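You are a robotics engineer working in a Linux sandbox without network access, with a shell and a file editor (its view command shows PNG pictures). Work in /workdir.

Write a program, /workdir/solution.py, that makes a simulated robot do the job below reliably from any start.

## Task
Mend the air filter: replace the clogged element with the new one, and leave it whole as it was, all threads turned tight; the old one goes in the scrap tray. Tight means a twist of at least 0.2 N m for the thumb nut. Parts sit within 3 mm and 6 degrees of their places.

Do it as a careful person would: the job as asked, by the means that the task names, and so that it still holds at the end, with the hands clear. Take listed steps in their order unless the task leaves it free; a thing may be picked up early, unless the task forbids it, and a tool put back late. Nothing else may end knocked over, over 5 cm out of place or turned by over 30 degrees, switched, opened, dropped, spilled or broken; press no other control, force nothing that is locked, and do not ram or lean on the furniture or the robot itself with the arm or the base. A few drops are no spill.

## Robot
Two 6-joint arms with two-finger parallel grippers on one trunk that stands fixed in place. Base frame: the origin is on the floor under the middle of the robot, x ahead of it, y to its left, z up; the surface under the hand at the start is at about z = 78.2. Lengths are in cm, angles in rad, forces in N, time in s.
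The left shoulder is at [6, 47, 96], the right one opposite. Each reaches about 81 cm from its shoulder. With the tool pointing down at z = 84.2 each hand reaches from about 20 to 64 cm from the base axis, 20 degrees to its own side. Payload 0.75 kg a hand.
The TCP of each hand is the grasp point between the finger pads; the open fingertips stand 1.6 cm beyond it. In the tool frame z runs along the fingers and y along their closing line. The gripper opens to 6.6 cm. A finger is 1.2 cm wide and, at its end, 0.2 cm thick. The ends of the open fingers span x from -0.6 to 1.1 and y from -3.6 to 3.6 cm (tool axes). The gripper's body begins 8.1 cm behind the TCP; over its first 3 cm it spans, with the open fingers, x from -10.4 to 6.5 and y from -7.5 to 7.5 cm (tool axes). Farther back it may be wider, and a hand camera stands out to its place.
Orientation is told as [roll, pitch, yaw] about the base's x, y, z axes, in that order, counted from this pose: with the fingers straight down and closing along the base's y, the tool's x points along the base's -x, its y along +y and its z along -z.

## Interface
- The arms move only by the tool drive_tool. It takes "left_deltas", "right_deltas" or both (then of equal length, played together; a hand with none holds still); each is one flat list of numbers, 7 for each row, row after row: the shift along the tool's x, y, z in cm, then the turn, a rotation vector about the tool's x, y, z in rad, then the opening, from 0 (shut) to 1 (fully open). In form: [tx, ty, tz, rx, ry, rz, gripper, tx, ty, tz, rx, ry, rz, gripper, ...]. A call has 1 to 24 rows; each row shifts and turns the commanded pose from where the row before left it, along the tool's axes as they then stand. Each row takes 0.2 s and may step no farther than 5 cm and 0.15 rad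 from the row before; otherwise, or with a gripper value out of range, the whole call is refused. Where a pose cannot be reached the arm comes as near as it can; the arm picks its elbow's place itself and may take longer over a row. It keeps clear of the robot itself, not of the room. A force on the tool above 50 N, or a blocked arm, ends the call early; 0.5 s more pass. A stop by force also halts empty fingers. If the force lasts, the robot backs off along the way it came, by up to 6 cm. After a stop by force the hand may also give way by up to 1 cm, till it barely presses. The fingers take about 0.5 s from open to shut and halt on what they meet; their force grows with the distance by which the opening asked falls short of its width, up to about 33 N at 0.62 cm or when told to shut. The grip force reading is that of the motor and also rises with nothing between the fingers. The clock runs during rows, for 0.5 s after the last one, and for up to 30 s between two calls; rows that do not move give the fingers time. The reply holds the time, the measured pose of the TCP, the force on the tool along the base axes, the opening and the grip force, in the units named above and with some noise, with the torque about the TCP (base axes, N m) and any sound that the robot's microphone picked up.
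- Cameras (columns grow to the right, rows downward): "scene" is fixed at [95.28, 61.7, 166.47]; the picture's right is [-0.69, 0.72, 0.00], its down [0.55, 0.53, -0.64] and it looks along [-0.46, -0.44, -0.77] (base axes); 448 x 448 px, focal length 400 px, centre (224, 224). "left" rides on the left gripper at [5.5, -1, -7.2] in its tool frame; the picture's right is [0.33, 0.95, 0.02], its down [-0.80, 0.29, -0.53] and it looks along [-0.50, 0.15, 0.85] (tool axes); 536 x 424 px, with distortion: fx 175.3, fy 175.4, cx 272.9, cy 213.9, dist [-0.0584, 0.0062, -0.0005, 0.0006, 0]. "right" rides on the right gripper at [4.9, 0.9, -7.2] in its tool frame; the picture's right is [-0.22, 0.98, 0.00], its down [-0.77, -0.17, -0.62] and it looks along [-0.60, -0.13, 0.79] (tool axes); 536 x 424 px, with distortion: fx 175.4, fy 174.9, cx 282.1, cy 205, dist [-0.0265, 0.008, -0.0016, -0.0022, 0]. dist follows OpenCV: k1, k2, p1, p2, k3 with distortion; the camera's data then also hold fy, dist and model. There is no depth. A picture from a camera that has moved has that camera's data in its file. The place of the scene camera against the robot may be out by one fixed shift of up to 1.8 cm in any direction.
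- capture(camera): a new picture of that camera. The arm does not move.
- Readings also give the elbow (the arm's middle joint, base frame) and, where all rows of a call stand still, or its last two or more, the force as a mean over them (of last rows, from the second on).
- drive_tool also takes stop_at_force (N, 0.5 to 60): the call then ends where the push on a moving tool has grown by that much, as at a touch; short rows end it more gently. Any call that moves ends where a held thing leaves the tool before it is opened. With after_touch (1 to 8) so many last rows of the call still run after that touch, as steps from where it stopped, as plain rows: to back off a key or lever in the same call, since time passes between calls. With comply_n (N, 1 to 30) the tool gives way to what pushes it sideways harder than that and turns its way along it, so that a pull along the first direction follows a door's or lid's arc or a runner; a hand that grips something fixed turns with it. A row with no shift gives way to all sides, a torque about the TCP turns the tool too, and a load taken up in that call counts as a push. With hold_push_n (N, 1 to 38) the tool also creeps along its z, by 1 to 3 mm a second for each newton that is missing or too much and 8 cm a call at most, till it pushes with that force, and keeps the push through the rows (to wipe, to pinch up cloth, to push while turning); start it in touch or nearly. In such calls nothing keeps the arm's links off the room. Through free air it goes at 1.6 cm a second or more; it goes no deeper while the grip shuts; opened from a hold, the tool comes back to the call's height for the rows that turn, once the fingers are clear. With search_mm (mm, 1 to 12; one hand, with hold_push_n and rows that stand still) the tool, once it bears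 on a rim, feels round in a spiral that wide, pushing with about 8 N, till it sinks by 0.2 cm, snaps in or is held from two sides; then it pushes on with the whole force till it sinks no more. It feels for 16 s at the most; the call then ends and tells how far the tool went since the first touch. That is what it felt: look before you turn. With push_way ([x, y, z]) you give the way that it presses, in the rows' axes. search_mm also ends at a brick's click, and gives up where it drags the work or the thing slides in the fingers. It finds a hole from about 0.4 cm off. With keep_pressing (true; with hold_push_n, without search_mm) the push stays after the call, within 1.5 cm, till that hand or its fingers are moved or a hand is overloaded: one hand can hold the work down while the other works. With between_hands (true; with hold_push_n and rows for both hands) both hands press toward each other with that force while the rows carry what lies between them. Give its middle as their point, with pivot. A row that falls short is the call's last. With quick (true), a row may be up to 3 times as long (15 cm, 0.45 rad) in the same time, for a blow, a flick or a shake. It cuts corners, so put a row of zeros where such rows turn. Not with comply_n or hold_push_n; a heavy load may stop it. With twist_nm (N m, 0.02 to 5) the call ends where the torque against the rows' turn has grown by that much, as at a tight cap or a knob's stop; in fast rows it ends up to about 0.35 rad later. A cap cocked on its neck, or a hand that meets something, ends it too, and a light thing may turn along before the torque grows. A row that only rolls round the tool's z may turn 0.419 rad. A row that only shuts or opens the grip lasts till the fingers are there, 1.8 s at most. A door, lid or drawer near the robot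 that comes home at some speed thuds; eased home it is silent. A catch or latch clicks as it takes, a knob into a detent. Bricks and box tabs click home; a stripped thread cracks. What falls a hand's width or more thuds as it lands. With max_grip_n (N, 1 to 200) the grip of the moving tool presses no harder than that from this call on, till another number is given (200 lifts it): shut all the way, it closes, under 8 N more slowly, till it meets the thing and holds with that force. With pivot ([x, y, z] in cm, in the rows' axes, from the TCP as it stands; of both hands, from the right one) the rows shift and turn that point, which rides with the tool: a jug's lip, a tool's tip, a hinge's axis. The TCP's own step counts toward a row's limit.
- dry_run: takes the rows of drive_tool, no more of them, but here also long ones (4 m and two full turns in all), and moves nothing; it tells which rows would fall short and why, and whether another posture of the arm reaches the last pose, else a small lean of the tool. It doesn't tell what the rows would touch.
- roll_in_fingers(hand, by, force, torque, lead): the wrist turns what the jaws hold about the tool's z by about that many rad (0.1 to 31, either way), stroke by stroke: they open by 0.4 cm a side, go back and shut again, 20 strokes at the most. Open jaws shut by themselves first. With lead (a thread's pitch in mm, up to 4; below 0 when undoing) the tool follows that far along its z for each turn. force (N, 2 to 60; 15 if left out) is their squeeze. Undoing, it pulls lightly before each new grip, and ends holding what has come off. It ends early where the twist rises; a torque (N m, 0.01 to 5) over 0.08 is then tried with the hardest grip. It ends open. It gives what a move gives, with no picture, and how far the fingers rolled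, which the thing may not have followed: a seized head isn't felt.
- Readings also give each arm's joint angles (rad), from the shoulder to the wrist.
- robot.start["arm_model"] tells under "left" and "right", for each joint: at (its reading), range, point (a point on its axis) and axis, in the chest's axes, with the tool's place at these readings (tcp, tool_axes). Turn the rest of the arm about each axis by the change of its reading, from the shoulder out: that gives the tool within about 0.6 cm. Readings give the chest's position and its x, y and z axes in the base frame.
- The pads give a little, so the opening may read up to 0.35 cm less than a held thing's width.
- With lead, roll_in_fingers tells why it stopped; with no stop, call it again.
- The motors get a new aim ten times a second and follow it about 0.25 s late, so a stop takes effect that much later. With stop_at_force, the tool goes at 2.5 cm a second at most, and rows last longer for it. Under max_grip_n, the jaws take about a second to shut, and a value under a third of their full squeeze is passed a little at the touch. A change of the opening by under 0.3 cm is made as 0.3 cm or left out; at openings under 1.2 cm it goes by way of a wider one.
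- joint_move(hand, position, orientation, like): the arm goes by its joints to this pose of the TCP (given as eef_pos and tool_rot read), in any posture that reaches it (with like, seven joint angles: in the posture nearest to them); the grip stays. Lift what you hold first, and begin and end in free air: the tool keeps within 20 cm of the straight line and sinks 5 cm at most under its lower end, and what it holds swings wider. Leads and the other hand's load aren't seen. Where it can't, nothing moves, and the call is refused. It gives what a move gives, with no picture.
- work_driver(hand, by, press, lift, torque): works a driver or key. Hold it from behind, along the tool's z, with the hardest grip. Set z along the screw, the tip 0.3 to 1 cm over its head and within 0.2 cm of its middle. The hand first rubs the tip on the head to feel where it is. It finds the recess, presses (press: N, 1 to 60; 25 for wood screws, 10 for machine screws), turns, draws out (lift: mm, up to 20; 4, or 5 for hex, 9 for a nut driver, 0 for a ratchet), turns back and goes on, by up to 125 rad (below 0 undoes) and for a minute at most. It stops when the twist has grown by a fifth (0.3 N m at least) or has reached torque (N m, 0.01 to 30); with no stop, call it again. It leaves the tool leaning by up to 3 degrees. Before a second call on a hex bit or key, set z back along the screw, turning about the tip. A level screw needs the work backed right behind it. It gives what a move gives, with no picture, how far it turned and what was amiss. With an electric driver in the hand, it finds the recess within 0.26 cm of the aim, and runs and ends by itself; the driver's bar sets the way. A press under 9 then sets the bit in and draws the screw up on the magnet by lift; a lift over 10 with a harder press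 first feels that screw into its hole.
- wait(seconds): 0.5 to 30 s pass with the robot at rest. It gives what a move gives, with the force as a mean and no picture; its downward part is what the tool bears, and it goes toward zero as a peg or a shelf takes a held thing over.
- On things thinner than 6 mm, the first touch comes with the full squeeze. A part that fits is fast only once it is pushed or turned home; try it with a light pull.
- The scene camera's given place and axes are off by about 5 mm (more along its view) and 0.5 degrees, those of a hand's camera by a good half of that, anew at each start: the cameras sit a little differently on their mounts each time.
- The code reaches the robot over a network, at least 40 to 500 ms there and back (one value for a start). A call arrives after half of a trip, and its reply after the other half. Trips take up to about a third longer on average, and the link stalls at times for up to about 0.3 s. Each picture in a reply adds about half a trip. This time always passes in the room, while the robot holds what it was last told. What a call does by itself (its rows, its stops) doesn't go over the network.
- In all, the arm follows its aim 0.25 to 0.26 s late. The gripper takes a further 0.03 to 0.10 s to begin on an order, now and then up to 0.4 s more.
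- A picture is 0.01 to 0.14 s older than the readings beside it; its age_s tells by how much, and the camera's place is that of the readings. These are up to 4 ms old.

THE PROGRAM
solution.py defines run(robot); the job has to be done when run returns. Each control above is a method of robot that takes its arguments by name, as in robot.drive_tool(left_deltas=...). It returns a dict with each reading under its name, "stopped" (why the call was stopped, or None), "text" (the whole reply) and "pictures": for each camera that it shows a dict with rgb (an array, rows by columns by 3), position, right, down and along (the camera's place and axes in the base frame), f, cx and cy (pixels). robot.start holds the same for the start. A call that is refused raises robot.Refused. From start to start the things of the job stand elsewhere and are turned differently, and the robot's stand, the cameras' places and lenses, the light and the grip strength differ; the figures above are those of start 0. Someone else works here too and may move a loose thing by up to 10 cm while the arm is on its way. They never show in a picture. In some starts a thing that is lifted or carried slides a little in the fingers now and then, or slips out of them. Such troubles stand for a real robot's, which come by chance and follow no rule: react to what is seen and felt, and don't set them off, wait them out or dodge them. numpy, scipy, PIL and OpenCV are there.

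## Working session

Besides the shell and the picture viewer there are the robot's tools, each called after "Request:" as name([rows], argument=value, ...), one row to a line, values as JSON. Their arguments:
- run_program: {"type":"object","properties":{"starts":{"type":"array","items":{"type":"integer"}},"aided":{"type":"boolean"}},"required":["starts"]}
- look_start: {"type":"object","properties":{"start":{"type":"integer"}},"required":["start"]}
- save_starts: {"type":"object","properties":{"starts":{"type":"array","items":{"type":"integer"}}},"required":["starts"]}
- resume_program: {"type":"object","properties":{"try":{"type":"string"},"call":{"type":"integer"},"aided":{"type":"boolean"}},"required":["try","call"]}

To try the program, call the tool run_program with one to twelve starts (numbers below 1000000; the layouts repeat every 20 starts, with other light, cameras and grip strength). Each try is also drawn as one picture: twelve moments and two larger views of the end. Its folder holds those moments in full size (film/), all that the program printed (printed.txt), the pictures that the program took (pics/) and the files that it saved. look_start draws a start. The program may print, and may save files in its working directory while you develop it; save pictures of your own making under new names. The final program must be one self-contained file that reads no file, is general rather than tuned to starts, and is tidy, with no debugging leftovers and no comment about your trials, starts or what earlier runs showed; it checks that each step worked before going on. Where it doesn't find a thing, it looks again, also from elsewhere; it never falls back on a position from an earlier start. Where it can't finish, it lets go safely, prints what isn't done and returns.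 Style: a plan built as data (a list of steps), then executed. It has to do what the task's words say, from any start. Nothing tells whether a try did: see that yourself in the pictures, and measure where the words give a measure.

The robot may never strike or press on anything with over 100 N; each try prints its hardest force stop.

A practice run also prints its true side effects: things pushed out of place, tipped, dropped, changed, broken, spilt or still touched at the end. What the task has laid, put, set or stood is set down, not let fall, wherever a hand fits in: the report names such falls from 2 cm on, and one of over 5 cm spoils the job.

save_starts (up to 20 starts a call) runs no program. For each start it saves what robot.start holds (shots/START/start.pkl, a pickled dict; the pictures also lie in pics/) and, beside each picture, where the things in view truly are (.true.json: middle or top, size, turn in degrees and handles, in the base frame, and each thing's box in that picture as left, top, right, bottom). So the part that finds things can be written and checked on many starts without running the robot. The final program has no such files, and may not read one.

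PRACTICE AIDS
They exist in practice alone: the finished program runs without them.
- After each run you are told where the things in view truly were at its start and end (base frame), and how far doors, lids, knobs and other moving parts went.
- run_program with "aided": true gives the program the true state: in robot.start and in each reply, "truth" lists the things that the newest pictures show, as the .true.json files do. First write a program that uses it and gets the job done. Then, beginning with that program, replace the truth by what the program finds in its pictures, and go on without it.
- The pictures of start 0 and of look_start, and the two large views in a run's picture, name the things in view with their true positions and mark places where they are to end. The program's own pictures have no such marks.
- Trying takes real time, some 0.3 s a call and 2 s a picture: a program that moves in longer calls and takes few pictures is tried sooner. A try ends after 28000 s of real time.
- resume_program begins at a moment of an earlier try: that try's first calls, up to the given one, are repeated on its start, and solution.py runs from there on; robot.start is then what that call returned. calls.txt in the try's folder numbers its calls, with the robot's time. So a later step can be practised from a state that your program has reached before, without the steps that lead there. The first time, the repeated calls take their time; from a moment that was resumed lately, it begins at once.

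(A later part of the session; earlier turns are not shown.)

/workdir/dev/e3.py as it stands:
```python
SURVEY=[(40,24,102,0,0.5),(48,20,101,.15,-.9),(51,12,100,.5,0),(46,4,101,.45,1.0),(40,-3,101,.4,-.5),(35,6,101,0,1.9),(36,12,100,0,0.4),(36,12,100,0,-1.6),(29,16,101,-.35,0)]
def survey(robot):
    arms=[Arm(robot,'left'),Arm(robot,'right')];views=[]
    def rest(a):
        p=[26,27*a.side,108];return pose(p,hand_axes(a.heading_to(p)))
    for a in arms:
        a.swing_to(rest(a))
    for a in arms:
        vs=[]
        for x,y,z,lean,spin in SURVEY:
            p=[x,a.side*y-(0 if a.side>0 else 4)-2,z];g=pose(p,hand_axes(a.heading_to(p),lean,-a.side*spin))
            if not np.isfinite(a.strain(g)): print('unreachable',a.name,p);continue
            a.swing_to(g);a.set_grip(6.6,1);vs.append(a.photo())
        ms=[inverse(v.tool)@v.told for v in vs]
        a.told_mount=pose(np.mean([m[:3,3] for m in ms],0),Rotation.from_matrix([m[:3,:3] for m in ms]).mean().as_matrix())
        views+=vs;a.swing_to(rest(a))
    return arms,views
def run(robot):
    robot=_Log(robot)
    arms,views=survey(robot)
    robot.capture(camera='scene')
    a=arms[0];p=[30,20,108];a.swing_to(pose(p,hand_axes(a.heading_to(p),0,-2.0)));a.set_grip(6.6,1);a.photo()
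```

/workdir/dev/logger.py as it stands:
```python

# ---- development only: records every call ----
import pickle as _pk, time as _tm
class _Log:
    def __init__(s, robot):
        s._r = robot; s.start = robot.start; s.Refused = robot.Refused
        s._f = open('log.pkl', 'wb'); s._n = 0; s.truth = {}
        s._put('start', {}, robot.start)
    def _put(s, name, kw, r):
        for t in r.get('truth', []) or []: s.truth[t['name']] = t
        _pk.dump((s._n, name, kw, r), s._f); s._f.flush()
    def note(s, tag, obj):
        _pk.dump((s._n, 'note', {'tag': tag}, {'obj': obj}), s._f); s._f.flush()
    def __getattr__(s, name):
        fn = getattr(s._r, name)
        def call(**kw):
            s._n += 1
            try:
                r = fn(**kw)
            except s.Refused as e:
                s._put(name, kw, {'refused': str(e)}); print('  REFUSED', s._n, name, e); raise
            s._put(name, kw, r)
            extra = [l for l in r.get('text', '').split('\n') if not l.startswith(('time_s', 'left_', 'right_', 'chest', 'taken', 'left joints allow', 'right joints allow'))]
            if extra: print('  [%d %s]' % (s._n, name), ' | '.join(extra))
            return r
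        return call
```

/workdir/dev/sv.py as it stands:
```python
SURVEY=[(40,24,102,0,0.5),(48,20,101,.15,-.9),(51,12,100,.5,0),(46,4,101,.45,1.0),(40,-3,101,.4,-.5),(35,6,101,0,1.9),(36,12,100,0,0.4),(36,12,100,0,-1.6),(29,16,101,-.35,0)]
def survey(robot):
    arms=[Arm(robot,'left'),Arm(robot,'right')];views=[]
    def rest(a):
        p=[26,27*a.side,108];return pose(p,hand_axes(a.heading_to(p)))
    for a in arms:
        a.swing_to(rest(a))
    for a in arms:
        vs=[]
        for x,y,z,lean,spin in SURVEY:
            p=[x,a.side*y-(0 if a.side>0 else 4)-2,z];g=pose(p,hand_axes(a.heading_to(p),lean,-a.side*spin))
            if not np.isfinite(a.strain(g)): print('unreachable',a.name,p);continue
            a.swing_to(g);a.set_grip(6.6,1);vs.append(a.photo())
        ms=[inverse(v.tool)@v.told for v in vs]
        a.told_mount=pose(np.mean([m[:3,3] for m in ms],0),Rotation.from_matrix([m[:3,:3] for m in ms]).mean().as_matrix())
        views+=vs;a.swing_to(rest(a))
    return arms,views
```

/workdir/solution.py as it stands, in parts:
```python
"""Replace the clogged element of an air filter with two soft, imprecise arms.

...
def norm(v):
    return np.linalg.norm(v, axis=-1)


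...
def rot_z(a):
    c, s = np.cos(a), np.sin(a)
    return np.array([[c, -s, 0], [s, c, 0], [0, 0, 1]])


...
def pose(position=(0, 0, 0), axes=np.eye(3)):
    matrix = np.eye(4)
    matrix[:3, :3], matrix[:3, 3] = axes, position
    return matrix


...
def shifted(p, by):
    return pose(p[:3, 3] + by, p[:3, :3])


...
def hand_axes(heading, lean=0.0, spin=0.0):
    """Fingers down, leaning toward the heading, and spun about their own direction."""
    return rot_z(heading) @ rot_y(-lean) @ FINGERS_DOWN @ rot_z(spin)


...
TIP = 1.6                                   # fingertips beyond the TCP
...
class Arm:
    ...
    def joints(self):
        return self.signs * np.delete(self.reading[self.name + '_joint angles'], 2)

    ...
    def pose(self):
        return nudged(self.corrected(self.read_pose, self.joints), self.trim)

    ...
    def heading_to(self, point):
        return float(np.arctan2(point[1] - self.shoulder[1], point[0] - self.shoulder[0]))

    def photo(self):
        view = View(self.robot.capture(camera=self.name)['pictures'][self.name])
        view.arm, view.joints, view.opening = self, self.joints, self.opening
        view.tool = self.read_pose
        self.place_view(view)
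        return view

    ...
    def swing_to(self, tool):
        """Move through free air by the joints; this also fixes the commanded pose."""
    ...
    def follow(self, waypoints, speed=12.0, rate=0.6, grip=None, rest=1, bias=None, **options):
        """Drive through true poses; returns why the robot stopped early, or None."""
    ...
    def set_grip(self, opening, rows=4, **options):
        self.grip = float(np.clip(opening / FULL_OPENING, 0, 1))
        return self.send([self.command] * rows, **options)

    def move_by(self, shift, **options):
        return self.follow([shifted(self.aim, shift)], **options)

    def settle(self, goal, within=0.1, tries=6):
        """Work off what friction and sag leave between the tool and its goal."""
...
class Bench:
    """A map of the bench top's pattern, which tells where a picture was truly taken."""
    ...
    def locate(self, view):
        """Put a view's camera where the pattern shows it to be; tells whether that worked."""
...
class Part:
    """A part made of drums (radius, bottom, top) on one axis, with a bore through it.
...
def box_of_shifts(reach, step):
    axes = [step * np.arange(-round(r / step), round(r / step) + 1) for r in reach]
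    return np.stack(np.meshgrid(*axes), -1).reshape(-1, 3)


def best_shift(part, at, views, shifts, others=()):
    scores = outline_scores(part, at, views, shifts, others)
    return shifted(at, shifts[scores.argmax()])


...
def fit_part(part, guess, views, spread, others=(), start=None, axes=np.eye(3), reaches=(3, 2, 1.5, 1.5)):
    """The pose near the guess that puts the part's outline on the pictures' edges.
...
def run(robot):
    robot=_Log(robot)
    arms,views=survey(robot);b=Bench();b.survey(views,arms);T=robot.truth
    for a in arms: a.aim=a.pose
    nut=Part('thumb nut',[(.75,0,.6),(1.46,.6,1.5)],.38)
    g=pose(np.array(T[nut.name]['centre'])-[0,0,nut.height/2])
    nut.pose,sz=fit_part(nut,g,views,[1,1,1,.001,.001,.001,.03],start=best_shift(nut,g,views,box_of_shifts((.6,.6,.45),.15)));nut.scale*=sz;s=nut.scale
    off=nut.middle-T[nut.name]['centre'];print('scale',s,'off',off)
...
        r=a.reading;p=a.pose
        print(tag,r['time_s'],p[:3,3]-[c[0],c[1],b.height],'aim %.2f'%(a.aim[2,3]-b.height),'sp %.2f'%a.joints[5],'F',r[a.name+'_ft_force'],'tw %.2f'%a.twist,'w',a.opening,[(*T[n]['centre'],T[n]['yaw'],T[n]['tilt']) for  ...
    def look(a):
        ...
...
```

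View /workdir/pics/a.png

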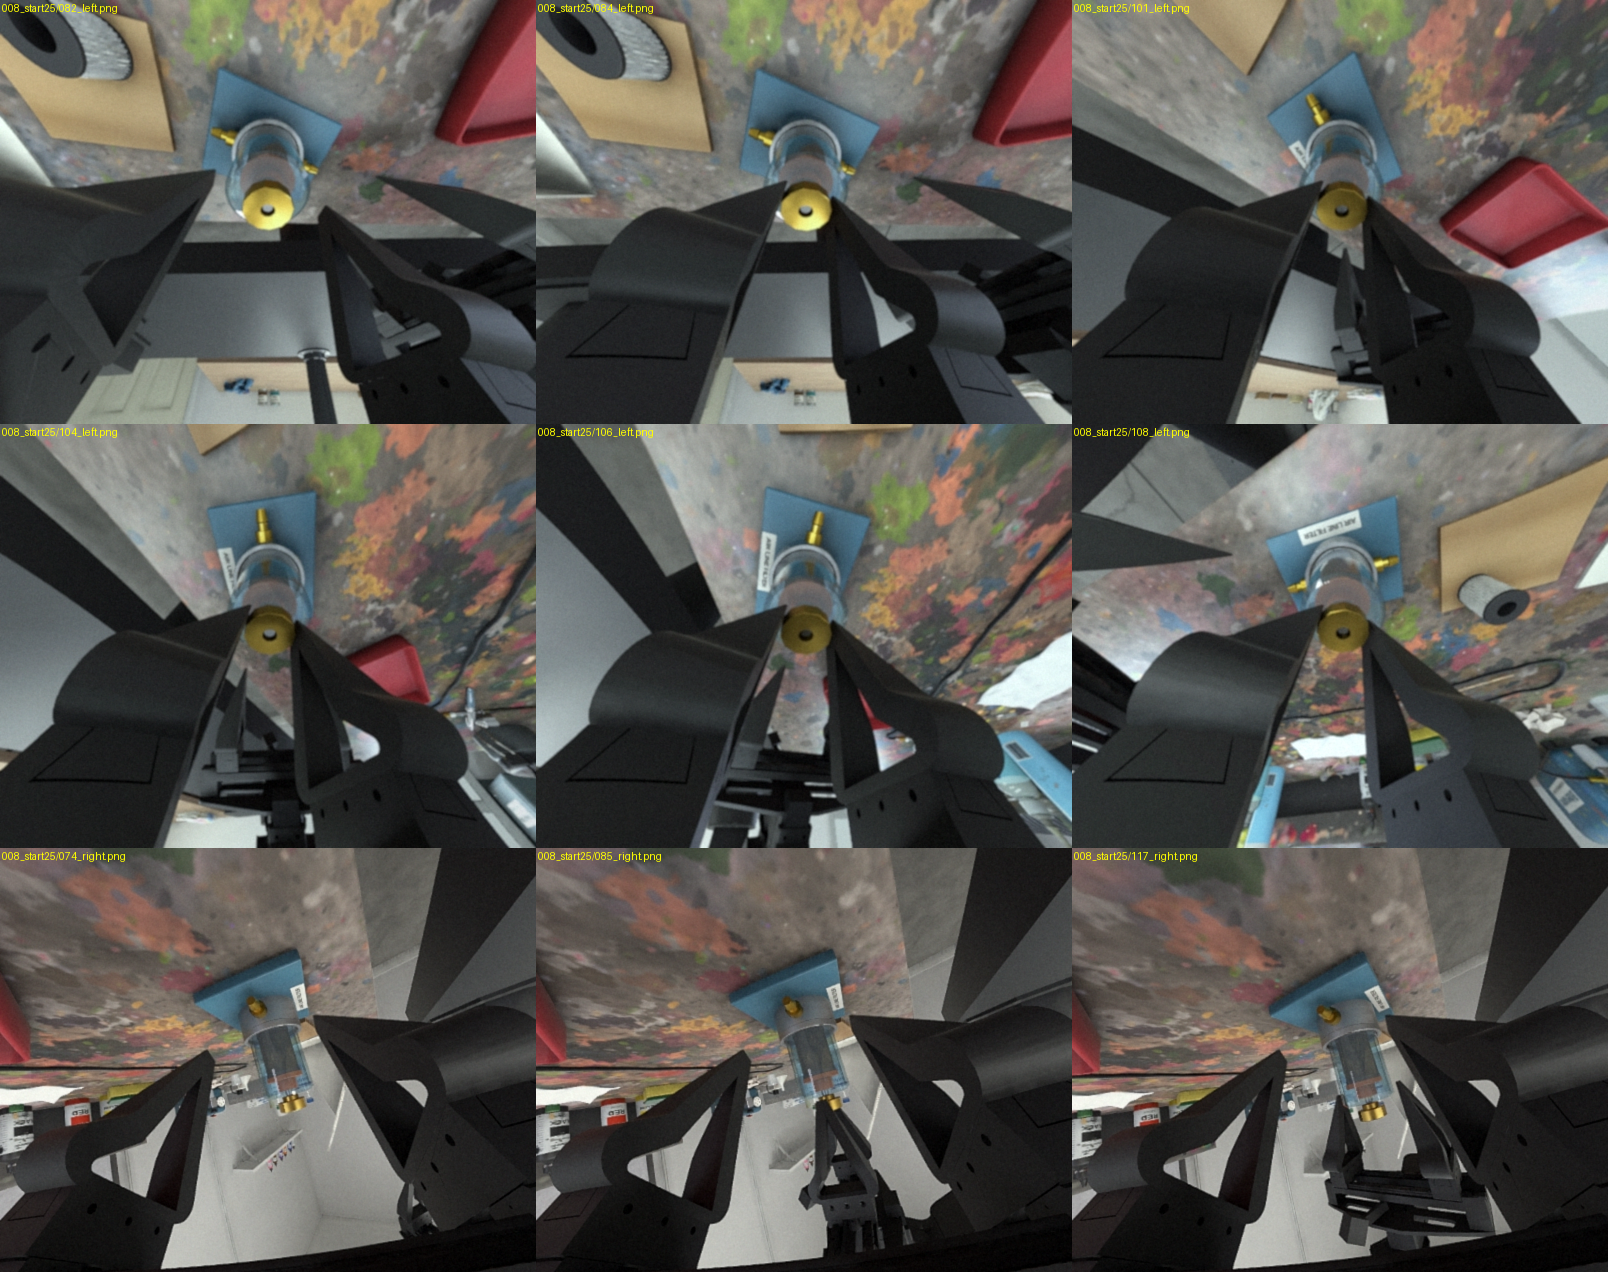

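```bash
cd /workdir && sed -n 1,17p dev/e3.py > dev/sv.py && cat > dev/e5.py <<'EOF'

np.set_printoptions(precision=2,suppress=True,linewidth=200)
def run(robot):
    robot=_Log(robot)
    arms,views=survey(robot);b=Bench();b.survey(views,arms);T=robot.truth
    for a in arms: a.aim=a.pose
    nut=Part('thumb nut',[(.75,0,.6),(1.46,.6,1.5)],.38)
    g=pose(np.array(T[nut.name]['centre'])-[0,0,nut.height/2])
    nut.pose,sz=fit_part(nut,g,views,[1,1,1,.001,.001,.001,.03],start=best_shift(nut,g,views,box_of_shifts((.6,.6,.45),.15)));nut.scale*=sz;s=nut.scale
    off=nut.middle-T[nut.name]['centre'];print('scale',s,'off',off)
    c=nut.pose[:3,3].copy();a,o=sorted(arms,key=lambda a:norm(a.shoulder-c))
    def show(tag,names=('thumb nut','air filter base')):
        r=a.reading;p=a.pose
        print(tag,r['time_s'],p[:3,3]-[c[0],c[1],b.height],'aim %.2f'%(a.aim[2,3]-b.height),'sp %.2f'%a.joints[5],'F',r[a.name+'_ft_force'],'tw %.2f'%a.twist,'w',a.opening,[(*T[n]['centre'],T[n]['yaw'],T[n]['tilt']) for n in names])
    def look(a):
        v=a.photo();ok=b.locate(v);return v
    h=a.heading_to(c);z=c+[0,0,nut.height-1.0+TIP]
    def G(spin,dz=0,z=None,h=h): return pose(z+[0,0,dz],hand_axes(h,0,spin))
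    a.swing_to(G(2.7,7,z));a.follow([G(2.7,2,z)]);a.settle(G(2.7,2,z))
    a.move_by([0,0,-2],speed=3);a.settle(G(2.7,0,z))
    for k in range(9):
        a.set_grip(0,max_grip_n=200);a.photo();show('shut')
        base=a.aim.copy()
        if k==0:
            for sp in (.03,.06,.1,.15,.2):
                a.follow([base@pose(axes=rot_z(-sp))]);a.photo();show('  crack')
        a.follow([shifted(base@pose(axes=rot_z(-5.4*f)),[0,0,.15*f]) for f in (.33,.66,1)],rate=.74);a.photo();show('rolled')
        z0=a.pose[2,3];a.move_by([0,0,.4]);a.photo();show('  pull')
        if a.pose[2,3]-z0>.15:
            a.move_by([0,0,.4]);a.photo();show('  pull')
            if T['thumb nut']['centre'][2]-T['air filter base']['centre'][2]>6.6: break
            a.move_by([0,0,-.4])
        a.move_by([0,0,-.4]);a.set_grip(4.2);v=look(a);show('  open')
        z=z.copy();z[2]=z0;a.follow([G(sp,0,z) for sp in (-1,1,2.7)],rate=.74);a.settle(G(2.7,0,z));v2=look(a)
        nut.pose,_=fit_part(nut,nut.pose,[v,v2],[.3,.3,.3,.02,.02,.001,.0001],start=best_shift(nut,nut.pose,[v,v2],box_of_shifts((.2,.2,.4),.07)));print('  nut fit',nut.pose[:3,3]-c,np.degrees(nut.tilt).round(1))
    def tour(at,height):
        for dx,dy,lean,spin in ((-7,0,.9,0),(-3,0,.2,0),(0,0,0,2.2)):
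            a.swing_to(pose(np.r_[at[:2],b.height+height]+rot_z(h)@[dx,dy,0],hand_axes(h,lean,spin)));a.set_grip(6.6,1);a.photo()
    def put(xy,below,name,high):
        p=np.r_[xy,b.height+below];hh=a.heading_to(p);sp=0
        a.follow([pose(a.aim[:3,3],hand_axes(h,0,0))],rate=.7)
        a.follow([pose([p[0],p[1],a.aim[2,3]],hand_axes(hh))]);a.follow([G(sp,1,p,hh)]);a.photo();show('over',(name,))
        for _ in range(4):
            a.move_by([0,0,-.4],speed=2);a.photo();show('  down',(name,))
        a.set_grip(6.6);a.photo();show('  open',(name,));a.move_by([0,0,4]);a.photo();a.move_by([0,0,b.height+high-a.aim[2,3]])
    def take(top,depth,name,lift):
        p=np.r_[c[:2],b.height+top*s-depth+TIP];a.swing_to(G(0,b.height+19-p[2],p));a.follow([G(0,depth+.7,p)]);a.settle(G(0,depth+.7,p));a.photo()
        a.move_by([0,0,-depth-.7],speed=4);a.photo();a.set_grip(0,7,max_grip_n=14);a.photo();show('took',(name,'air filter base'))
        for d in (.4,.4,.4,lift-1.2):
            a.move_by([0,0,d],speed=4);a.photo();show('  up',(name,'air filter base'))
    a.move_by([0,0,4]);a.photo();show('lifted')
    put([34,0],nut.height-1.0+TIP,'thumb nut',19);tour(c,16)
    take(11.4,1.5,'filter bowl',10);put([44,2],7.4*s-1.5+TIP,'filter bowl',19);tour(c,16)
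    take(10.9,1.0,'element retainer',5);put([45,10],1.7*s-1+TIP,'element retainer',19);tour(c,16)
    take(9.2,1.5,'clogged element',10);put([50,7],5.2*s-1.5+TIP,'clogged element',19);tour(c,16)
    tour(np.array([44,2]),13);tour(np.array([45,10]),16)
EOF
cat src/*.py dev/logger.py dev/sv.py dev/e5.py > solution.py; python3 -c "import ast;ast.parse(open('/workdir/solution.py').read())"; tail -3 dev/sv.py
```

```text
        a.told_mount=pose(np.mean([m[:3,3] for m in ms],0),Rotation.from_matrix([m[:3,:3] for m in ms]).mean().as_matrix())
        views+=vs;a.swing_to(rest(a))
    return arms,views
```

Request:
run_program(starts=[25], aided=true)

```text
start 25: the program ran to its end; ended at 649 s after 390 calls; force stops 1, the hardest at 52 N; side effects: none; picture: runs/009_start25/film.png
truly, at the start (base frame, cm): air filter base middle [34.3, 11.6, 84.6], turned -112.0 degrees; new element middle [42.0, 24.1, 81.9], turned 45.0 degrees; element retainer middle [34.3, 11.6, 88.1], turned -112.0 degrees; filter bowl middle [34.3, 11.6, 85.9], turned -112.0 degrees; thumb nut middle [34.3, 11.6, 90.2], turned -86.0 degrees; clogged element middle [34.3, 11.6, 84.8], turned -112.0 degrees; scrap top [41.4, -13.0, 79.0], turned -83.0 degrees; scrap tray middle [41.4, -13.0, 80.2], turned -83.0 degrees; spares board middle [39.6, 26.9, 79.1], turned -98.0 degrees; air filter leaflet middle [42.5, 57.6, 92.2], turned -102.0 degrees; used cotton swab middle [62.2, 21.5, 78.8], turned -89.0 degrees; airbrush needle stop middle [56.0, -27.4, 79.2], turned to 0.0 degrees (shut 0.0, open 360.0); mixing cup middle [62.0, 44.0, 80.6], turned -70.0 degrees
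truly, at the end (base frame, cm): air filter base middle [40.5, -0.4, 84.6], turned 146.0 degrees; new element middle [42.0, 24.1, 81.9], turned 45.0 degrees; element retainer middle [40.5, -0.4, 88.1], turned 169.0 degrees; filter bowl middle [40.6, -0.3, 86.4], turned 173.0 degrees; thumb nut middle [40.5, -0.4, 90.7], turned -17.0 degrees; clogged element middle [40.5, -0.4, 84.8], turned 159.0 degrees; scrap top [41.4, -17.0, 79.0], turned -88.0 degrees; spares board middle [39.6, 26.9, 79.1], turned -98.0 degrees; used cotton swab middle [62.2, 21.5, 78.8], turned -89.0 degrees; air hose middle [65.5, 12.0, 79.5]; scrap tray middle [41.4, -17.0, 80.2], turned -88.0 degrees; sponge middle [76.5, 10.3, 80.2]; paper towel middle [72.5, -10.6, 78.8], its own corners [[69.6, 1.0, 79.1], [63.9, -18.9, 79.3], [75.4, -22.3, 79.2], [81.1, -2.5, 79.6]], 100% lying open; mixing cup middle [62.0, 44.0, 80.6], turned -70.0 degrees; nozzle cap middle [85.3, 13.4, 90.9], turned -78.0 degrees; nozzle cap middle [85.5, 7.4, 90.9], turned -88.0 degrees
truly, parts that move: airbrush needle stop turns from 0 (shut) to 360 (open) degrees: 0 at the start, 0 to 0 on the way, 0 at the end; airbrush air button slides from 0 (shut) to 2 (open) mm: -0 at the start, -0 to -0 on the way, -0 at the end; airbrush paint lever turns from 0 (shut) to 22 (open) degrees: -0 at the start, -0 to -0 on the way, -0 at the end
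.8, 117.0, 0), (43.1, 4.2, 84.6, 121.0, 0)]
  [345 drive_tool] stops so far: 1, the hardest at 52 N
  up 585.3 [-0.11  0.08 18.46] aim 18.75 sp -0.00 F [0.1, -0.3, -2.9] tw 0.05 w 0.0 [(43.1, 4.3, 84.8, 117.0, 0), (43.1, 4.2, 84.6, 121.0, 0)]
  [347 drive_tool] stops so far: 1, the hardest at 52 N
  [348 drive_tool] stops so far: 1, the hardest at 52 N
  [349 drive_tool] stops so far: 1, the hardest at 52 N
over 592.0 [15.7  -4.22  6.2 ] aim 5.99 sp -0.00 F [8.3, -7.3, -0.6] tw -0.04 w 0.0 [(43.1, 4.3, 84.8, 117.0, 0)]
  [351 drive_tool] stops so far: 1, the hardest at 52 N
  down 594.0 [15.66 -4.17  5.6 ] aim 5.59 sp -0.00 F [3.8, -2.0, 0.5] tw -0.01 w 0.0 [(43.1, 4.3, 84.8, 117.0, 0)]
  [353 drive_tool] stops so far: 1, the hardest at 52 N
  down 596.1 [15.68 -4.21  5.58] aim 5.19 sp -0.00 F [7.7, -7.5, 5.9] tw -0.04 w 0.0 [(43.1, 4.3, 84.8, 117.0, 0)]
  [355 drive_tool] stops so far: 1, the hardest at 52 N
  down 598.2 [15.74 -4.31  5.58] aim 4.79 sp 0.00 F [6.0, -3.8, 10.9] tw -0.20 w 0.0 [(43.1, 4.3, 84.8, 117.0, 0)]
  [357 drive_tool] stops so far: 1, the hardest at 52 N
  down 600.3 [15.76 -4.34  5.58] aim 4.39 sp 0.00 F [3.7, -3.0, 11.9] tw -0.27 w 0.0 [(43.1, 4.3, 84.8, 117.0, 0)]
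  [359 drive_tool] stops so far: 1, the hardest at 52 N
  open 603.4 [16.83 -3.29  5.5 ] aim 4.39 sp 0.01 F [9.5, -6.4, 1.3] tw -0.02 w 6.58 [(43.1, 4.3, 84.8, 118.0, 0)]
  [361 drive_tool] stops so far: 1, the hardest at 52 N
  [363 drive_tool] stops so far: 1, the hardest at 52 N
  [364 joint_move] stops so far: 1, the hardest at 52 N
  [365 drive_tool] stops so far: 1, the hardest at 52 N
  [367 joint_move] stops so far: 1, the hardest at 52 N
  [368 drive_tool] stops so far: 1, the hardest at 52 N
  [370 joint_move] stops so far: 1, the hardest at 52 N
  [371 drive_tool] stops so far: 1, the hardest at 52 N
  [373 joint_move] stops so far: 1, the hardest at 52 N
  [374 drive_tool] stops so far: 1, the hardest at 52 N
  [376 joint_move] stops so far: 1, the hardest at 52 N
  [377 drive_tool] stops so far: 1, the hardest at 52 N
  [379 joint_move] stops so far: 1, the hardest at 52 N
  [380 drive_tool] stops so far: 1, the hardest at 52 N
  [382 joint_move] stops so far: 1, the hardest at 52 N
  [383 drive_tool] stops so far: 1, the hardest at 52 N
  [385 joint_move] stops so far: 1, the hardest at 52 N
  [386 drive_tool] stops so far: 1, the hardest at 52 N
  [388 joint_move] stops so far: 1, the hardest at 52 N
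  [389 drive_tool] stops so far: 1, the hardest at 52 N
```

```bash
cd /workdir && grep -v "stops so far" runs/009_start25/printed.txt | cut -c1-200 | head -85
```

```text
scale 0.9401504329981825 off [ 0.14 -0.42 -0.19]
shut 96.4 [ 0.02  0.04 12.71] aim 12.56 sp 2.71 F [0.1, 1.2, 3.8] tw -0.08 w 2.71 [(34.3, 11.6, 90.2, -87.0, 0), (34.3, 11.6, 84.6, -112.0, 0)]
  crack 98.2 [ 0.02  0.04 12.71] aim 12.56 sp 2.68 F [-0.5, 3.3, 3.5] tw -0.14 w 2.71 [(34.3, 11.6, 90.2, -85.0, 0), (34.3, 11.6, 84.6, -112.0, 0)]
  crack 100.0 [ 0.02  0.04 12.71] aim 12.56 sp 2.65 F [-2.2, 3.8, 1.5] tw -0.09 w 2.71 [(34.3, 11.6, 90.2, -83.0, 0), (34.3, 11.6, 84.6, -112.0, 0)]
  crack 101.8 [ 0.02  0.04 12.71] aim 12.56 sp 2.61 F [-1.8, 3.0, 2.0] tw -0.12 w 2.71 [(34.3, 11.6, 90.2, -81.0, 0), (34.3, 11.6, 84.6, -112.0, 0)]
  crack 103.7 [ 0.02  0.04 12.71] aim 12.56 sp 2.56 F [-1.3, 3.4, 1.7] tw -0.09 w 2.71 [(34.3, 11.6, 90.2, -78.0, 0), (34.3, 11.6, 84.6, -112.0, 0)]
  crack 105.5 [ 0.02  0.04 12.71] aim 12.56 sp 2.51 F [-2.4, 2.6, 2.6] tw -0.11 w 2.71 [(34.3, 11.6, 90.2, -75.0, 0), (34.3, 11.6, 84.6, -112.0, 0)]
rolled 115.5 [ 0.04  0.06 12.79] aim 12.71 sp -2.69 F [-1.3, 3.1, 3.9] tw -0.13 w 2.73 [(34.3, 11.6, 90.3, -138.0, 0), (34.3, 11.6, 84.6, -112.0, 0)]
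  pull 117.4 [-0.05  0.18 12.82] aim 13.11 sp -2.69 F [-0.1, 1.5, -7.7] tw -0.02 w 2.73 [(34.2, 11.7, 90.3, -138.0, 0), (34.2, 11.7, 84.6, -113.0, 0)]
  open 122.4 [ 0.03  0.16 12.8 ] aim 12.71 sp -2.69 F [1.8, -2.8, 1.1] tw -0.00 w 4.22 [(34.2, 11.7, 90.3, -138.0, 0), (34.2, 11.7, 84.6, -113.0, 0)]
  nut fit [-0.09  0.16  0.12] 0.5
shut 135.6 [ 0.06  0.08 12.76] aim 12.79 sp 2.71 F [4.4, -5.5, 0.2] tw 0.04 w 2.64 [(34.2, 11.7, 90.3, -138.0, 0), (34.2, 11.7, 84.6, -113.0, 0)]
rolled 146.0 [-0.07  0.07 12.85] aim 12.94 sp -2.69 F [-1.1, 1.4, -6.5] tw -0.09 w 2.64 [(34.2, 11.8, 90.4, 171.0, 0), (34.2, 11.8, 84.6, -113.0, 0)]
  pull 147.8 [-0.22  0.25 12.86] aim 13.34 sp -2.69 F [-3.0, 4.4, -11.3] tw -0.11 w 2.64 [(34.0, 12.0, 90.4, 172.0, 0), (34.0, 12.0, 84.6, -113.0, 0)]
  open 151.7 [-0.2   0.11 12.84] aim 12.94 sp -2.69 F [-1.1, 0.9, 1.4] tw -0.06 w 4.25 [(34.0, 12.0, 90.4, 172.0, 0), (34.0, 12.0, 84.6, -113.0, 0)]
  nut fit [-0.34  0.45  0.22] 0.6
shut 167.0 [ 0.19  0.11 12.94] aim 13.20 sp 2.70 F [0.6, 0.7, -3.3] tw -0.07 w 2.64 [(34.0, 11.9, 90.4, 169.0, 0), (34.0, 12.0, 84.6, -113.0, 0)]
rolled 177.3 [-0.15 -0.11 12.99] aim 13.35 sp -2.69 F [0.0, 0.0, -5.6] tw -0.06 w 2.64 [(34.0, 12.0, 90.5, 118.0, 0), (34.0, 12.0, 84.6, -22.0, 0)]
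  pull 179.3 [-0.23 -0.02 12.99] aim 13.75 sp -2.69 F [-2.5, 3.2, -6.7] tw -0.06 w 2.64 [(33.9, 12.1, 90.5, 118.0, 0), (33.9, 12.1, 84.6, -22.0, 0)]
  open 183.1 [-0.13 -0.05 12.98] aim 13.35 sp -2.70 F [-1.7, 2.2, 0.4] tw -0.05 w 4.25 [(33.9, 12.2, 90.5, 118.0, 0), (33.9, 12.2, 84.6, -22.0, 0)]
  nut fit [-0.46  0.59  0.29] 0.7
shut 197.4 [ 0.13  0.19 12.87] aim 13.33 sp 2.71 F [0.1, -0.9, -3.2] tw -0.06 w 2.55 [(33.9, 12.1, 90.5, 116.0, 0), (33.9, 12.1, 84.6, -22.0, 0)]
rolled 207.8 [ 0.34  0.34 12.96] aim 13.48 sp -2.68 F [1.9, -0.1, -4.5] tw -0.09 w 2.53 [(34.5, 12.6, 90.6, 66.0, 0), (34.5, 12.6, 84.6, 39.0, 0)]
  pull 209.6 [ 0.35  0.41 12.98] aim 13.88 sp -2.69 F [2.6, 0.8, -7.7] tw -0.05 w 2.53 [(34.5, 12.7, 90.6, 66.0, 0), (34.5, 12.7, 84.6, 40.0, 0)]
  open 213.2 [ 0.37  0.35 12.95] aim 13.48 sp -2.69 F [2.2, -2.3, 1.1] tw -0.07 w 4.22 [(34.6, 12.6, 90.5, 67.0, 0), (34.6, 12.6, 84.6, 40.0, 0)]
  nut fit [-0.63  0.56  0.48] 0.9
shut 234.2 [-1.47 -1.06 13.07] aim 13.68 sp 2.70 F [-0.7, 0.7, -4.4] tw -0.09 w 2.6 [(32.4, 10.8, 90.7, -54.0, 1), (32.4, 10.7, 84.8, 39.0, 1)]
rolled 244.6 [-1.57 -1.09 12.96] aim 13.83 sp -2.70 F [-0.9, -0.7, -3.6] tw -0.08 w 2.6 [(32.6, 11.0, 90.6, -105.0, 0), (32.6, 11.0, 84.6, 125.0, 0)]
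  pull 246.4 [-1.68 -0.88 13.  ] aim 14.23 sp -2.70 F [-0.4, 2.1, -7.0] tw -0.09 w 2.57 [(32.6, 11.2, 90.6, -105.0, 0), (32.5, 11.2, 84.6, 125.0, 0)]
  open 250.3 [-1.41 -0.96 12.95] aim 13.83 sp -2.70 F [2.5, -4.2, 0.5] tw 0.03 w 4.18 [(32.5, 11.2, 90.6, -105.0, 0), (32.5, 11.2, 84.6, 125.0, 0)]
  nut fit [-0.94  0.37  0.49] 1.1
shut 267.2 [-0.15 -0.29 13.34] aim 13.41 sp 2.70 F [4.9, -5.9, -1.0] tw 0.05 w 0.0 [(32.2, 11.7, 90.8, 111.0, 3), (32.3, 11.5, 84.9, 125.0, 3)]
rolled 277.6 [-0.1   0.15 13.52] aim 13.56 sp -2.69 F [-1.9, 3.5, -1.5] tw -0.05 w 0.0 [(32.5, 11.3, 90.5, 54.0, 0), (32.5, 11.3, 84.6, 126.0, 0)]
  pull 279.5 [-0.18  0.13 13.67] aim 13.96 sp -2.69 F [-0.2, 1.6, -2.2] tw -0.09 w 0.0 [(32.5, 11.3, 90.5, 54.0, 0), (32.5, 11.3, 84.6, 126.0, 0)]
  pull 281.3 [-0.25  0.14 13.85] aim 14.36 sp -2.70 F [0.2, 1.0, -2.3] tw -0.10 w 0.0 [(32.5, 11.3, 90.5, 54.0, 0), (32.5, 11.3, 84.6, 126.0, 0)]
  open 287.1 [ 1.29  0.47 13.9 ] aim 13.56 sp -2.71 F [4.8, 0.3, 1.6] tw 0.12 w 4.11 [(31.9, 11.1, 90.7, 60.0, 3), (32.2, 11.2, 84.8, 125.0, 3)]
  nut fit [-0.7   0.09  0.15] 1.1
shut 308.1 [ 0.47  0.5  13.53] aim 13.92 sp 2.70 F [2.3, 5.0, 0.0] tw -0.14 w 2.51 [(34.2, 12.4, 90.5, -122.0, 1), (34.3, 12.4, 84.6, 104.0, 1)]
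rolled 318.3 [ 0.03 -0.23 13.65] aim 14.07 sp -2.70 F [6.3, -4.4, -3.2] tw -0.11 w 2.44 [(34.2, 12.1, 90.6, -171.0, 1), (34.3, 12.1, 84.6, 98.0, 1)]
  pull 320.1 [-0.08 -0.21 13.68] aim 14.47 sp -2.70 F [5.5, -3.8, -6.3] tw -0.12 w 2.44 [(34.1, 12.1, 90.6, -171.0, 1), (34.2, 12.0, 84.7, 97.0, 1)]
  open 324.7 [ 0.   -0.31 13.61] aim 14.07 sp -2.70 F [1.5, -1.4, -0.2] tw -0.01 w 4.25 [(34.2, 12.0, 90.6, -170.0, 0), (34.2, 12.0, 84.6, 96.0, 0)]
  nut fit [-0.19  0.43  0.34] 1.2
shut 340.1 [ 0.23  0.19 13.69] aim 14.33 sp 2.70 F [0.3, 2.9, -5.3] tw -0.10 w 2.64 [(34.2, 11.9, 90.6, -171.0, 0), (34.2, 11.9, 84.6, 96.0, 0)]
rolled 350.4 [-0.16 -0.17 13.77] aim 14.48 sp -2.70 F [0.5, 1.3, -0.4] tw -0.11 w 2.64 [(34.1, 11.8, 90.7, 138.0, 0), (34.1, 11.8, 84.6, 111.0, 0)]
  pull 352.2 [-0.33  0.05 13.79] aim 14.88 sp -2.70 F [-2.7, 4.4, -7.7] tw -0.07 w 2.64 [(33.9, 12.0, 90.7, 138.0, 0), (33.9, 12.0, 84.6, 111.0, 0)]
  open 355.9 [-0.23 -0.06 13.74] aim 14.48 sp -2.70 F [-3.1, 3.8, -0.6] tw -0.05 w 4.22 [(33.9, 12.0, 90.7, 136.0, 0), (33.9, 12.0, 84.6, 111.0, 0)]
  nut fit [-0.43  0.4   0.49] 1.1
shut 371.6 [ 0.14  0.09 13.76] aim 14.50 sp 2.71 F [-0.8, 2.0, -3.2] tw -0.09 w 2.6 [(33.9, 12.0, 90.7, 134.0, 0), (33.9, 12.0, 84.6, 111.0, 0)]
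rolled 381.9 [-0.6  -0.74 14.03] aim 14.65 sp -2.70 F [-0.5, -1.8, -6.2] tw -0.07 w 2.38 [(33.5, 11.7, 90.9, 71.0, 1), (33.6, 11.5, 84.7, 120.0, 1)]
  pull 383.8 [-0.63 -0.7  14.05] aim 15.05 sp -2.70 F [-1.3, -3.9, -6.9] tw -0.08 w 2.38 [(33.5, 11.7, 90.9, 71.0, 2), (33.6, 11.6, 84.8, 120.0, 2)]
  open 388.0 [-0.67 -0.77 13.94] aim 14.65 sp -2.70 F [-0.3, 1.0, -0.2] tw -0.02 w 4.18 [(33.6, 11.4, 90.7, 71.0, 0), (33.6, 11.4, 84.6, 120.0, 0)]
  nut fit [-0.78 -0.03  0.43] 0.3
lifted 403.3 [ 0.07 -0.08 17.92] aim 18.90 sp 2.70 F [0.2, -0.7, -3.1] tw -0.03 w 4.18 [(33.6, 11.4, 90.7, 63.0, 0), (33.6, 11.4, 84.6, 120.0, 0)]
over 413.4 [ -0.67 -11.26   2.59] aim 3.01 sp 0.03 F [1.3, -0.9, 1.9] tw 0.02 w 4.18 [(33.6, 11.4, 90.7, 63.0, 0)]
  down 415.5 [ -0.66 -11.25   2.09] aim 2.61 sp 0.03 F [-0.8, 1.2, 1.6] tw 0.05 w 4.18 [(33.6, 11.4, 90.7, 63.0, 0)]
  down 417.6 [ -0.68 -11.28   1.67] aim 2.21 sp 0.03 F [-0.8, 1.3, 1.3] tw 0.01 w 4.18 [(33.6, 11.4, 90.7, 63.0, 0)]
  down 419.5 [ -0.67 -11.3    1.65] aim 1.81 sp 0.03 F [-1.0, 2.7, 5.2] tw 0.11 w 4.18 [(33.6, 11.4, 90.7, 63.0, 0)]
  down 421.5 [ -0.65 -11.3    1.65] aim 1.41 sp 0.03 F [0.3, -0.6, 14.4] tw 0.14 w 4.18 [(33.6, 11.4, 90.7, 63.0, 0)]
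  open 424.8 [ -0.95 -11.45   1.67] aim 1.41 sp 0.03 F [-0.8, 0.6, 0.8] tw 0.05 w 6.56 [(33.6, 11.4, 90.7, 63.0, 0)]
took 459.4 [-0.29 -0.6  12.3 ] aim 10.74 sp 0.01 F [-2.9, 0.5, 18.4] tw 0.03 w 5.08 [(33.7, 11.4, 85.9, 117.0, 0), (33.6, 11.4, 84.6, 120.0, 0)]
  up 461.8 [-0.4  -0.45 12.31] aim 11.14 sp 0.01 F [-5.5, 4.6, 4.7] tw 0.11 w 4.97 [(33.7, 11.4, 85.9, 113.0, 0), (33.6, 11.4, 84.6, 120.0, 0)]
  [258 drive_tool] stopped in row 2 (left hand): the held thing left the tool; the commanded pose is now the measured one
  up 464.9 [-0.48 -0.48 12.37] aim 12.37 sp 0.00 F [-1.4, -0.6, 1.4] tw -0.02 w 2.62 [(33.6, 11.4, 85.9, 112.0, 0), (33.6, 11.4, 84.6, 120.0, 0)]
  up 466.8 [-0.47 -0.47 12.38] aim 12.77 sp 0.00 F [2.4, -4.3, -0.1] tw -0.02 w 2.55 [(33.6, 11.4, 85.9, 112.0, 0), (33.6, 11.4, 84.6, 120.0, 0)]
  up 470.7 [-0.66  0.06 18.46] aim 21.57 sp 0.01 F [1.5, -1.7, -16.3] tw 0.05 w 2.57 [(33.5, 12.0, 91.9, 112.0, 0), (33.5, 12.0, 90.6, 119.0, 0)]
over 477.2 [ 9.72 -8.65 12.8 ] aim 8.06 sp -0.01 F [-6.8, 4.6, 39.3] tw 0.18 w 2.53 [(43.4, 3.7, 86.3, 112.0, 5)]
  down 479.3 [ 9.84 -8.76 12.86] aim 7.66 sp -0.01 F [-6.5, 4.9, 43.2] tw 0.19 w 2.53 [(43.4, 3.6, 86.4, 111.0, 6)]
  down 481.3 [ 9.91 -8.84 12.89] aim 7.26 sp -0.01 F [-4.9, 4.2, 47.9] tw 0.10 w 2.53 [(43.5, 3.5, 86.4, 111.0, 6)]
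  down 483.3 [ 9.75 -8.69 12.89] aim 12.89 sp -0.01 F [-8.6, 10.5, -3.4] tw -0.01 w 2.53 [(43.4, 3.7, 86.3, 110.0, 5)]
  down 485.3 [ 9.75 -8.69 12.88] aim 12.49 sp -0.01 F [2.2, -4.0, 6.4] tw -0.03 w 2.53 [(43.4, 3.7, 86.3, 110.0, 5)]
  open 488.1 [ 9.82 -8.87 13.01] aim 12.49 sp -0.01 F [-6.9, 7.8, -2.6] tw 0.00 w 6.6 [(43.1, 4.3, 85.9, 106.0, 0)]
took 519.4 [-0.15  0.09 10.71] aim 10.73 sp 0.01 F [0.7, -1.2, 1.4] tw 0.05 w 0.0 [(43.1, 4.2, 88.1, 129.0, 0), (43.1, 4.2, 84.6, 121.0, 0)]
  up 521.3 [-0.02  0.1  10.96] aim 11.13 sp 0.01 F [-0.5, 1.3, -2.9] tw 0.02 w 0.0 [(43.1, 4.2, 88.1, 129.0, 0), (43.1, 4.2, 84.6, 121.0, 0)]
  up 523.2 [-0.06  0.14 11.27] aim 11.53 sp 0.01 F [-0.1, -1.5, -3.7] tw 0.01 w 0.0 [(43.1, 4.2, 88.1, 129.0, 0), (43.1, 4.2, 84.6, 121.0, 0)]
  up 525.0 [-0.06  0.16 11.65] aim 11.93 sp 0.01 F [-0.3, 0.7, -3.0] tw 0.00 w 0.0 [(43.1, 4.2, 88.1, 129.0, 0), (43.1, 4.2, 84.6, 121.0, 0)]
  up 527.7 [-0.1   0.15 15.43] aim 15.73 sp 0.01 F [0.1, -0.1, -3.3] tw -0.08 w 0.0 [(43.1, 4.2, 88.1, 129.0, 0), (43.1, 4.2, 84.6, 121.0, 0)]
over 534.0 [11.22 -1.67  5.51] aim 3.20 sp 0.00 F [-4.6, 5.8, 19.0] tw -0.37 w 0.0 [(43.1, 4.2, 88.1, 129.0, 0)]
  down 536.0 [11.33 -1.78  5.5 ] aim 2.80 sp 0.00 F [-1.1, 4.3, 22.0] tw -0.42 w 0.0 [(43.1, 4.2, 88.1, 129.0, 0)]
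  down 538.2 [11.46 -1.84  5.5 ] aim 2.40 sp 0.00 F [-1.9, 3.8, 25.1] tw -0.46 w 0.0 [(43.1, 4.2, 88.1, 129.0, 0)]
  down 540.2 [11.55 -1.91  5.46] aim 2.00 sp 0.00 F [-5.1, 6.5, 25.8] tw -0.45 w 0.0 [(43.1, 4.2, 88.1, 129.0, 0)]
  down 542.2 [11.58 -1.94  5.45] aim 1.60 sp 0.01 F [-6.7, 9.1, 29.8] tw -0.64 w 0.0 [(43.1, 4.2, 88.1, 129.0, 0)]
  open 544.9 [13.5  -0.63  5.39] aim 1.60 sp -0.01 F [5.0, 3.7, 24.4] tw 0.49 w 6.36 [(43.0, 4.2, 88.1, 129.0, 0)]
took 575.7 [-0.07  0.08  8.76] aim 8.75 sp -0.00 F [0.4, -0.9, 1.3] tw 0.03 w 0.0 [(43.1, 4.3, 84.8, 117.0, 0), (43.1, 4.2, 84.6, 121.0, 0)]
  up 577.6 [-0.14  0.11  9.01] aim 9.15 sp -0.00 F [-0.6, 0.1, -2.8] tw 0.11 w 0.0 [(43.1, 4.3, 84.8, 117.0, 0), (43.1, 4.2, 84.6, 121.0, 0)]
  up 579.5 [-0.18  0.13  9.28] aim 9.55 sp -0.00 F [-0.2, 0.4, -2.6] tw 0.04 w 0.0 [(43.1, 4.3, 84.8, 117.0, 0), (43.1, 4.2, 84.6, 121.0, 0)]
```

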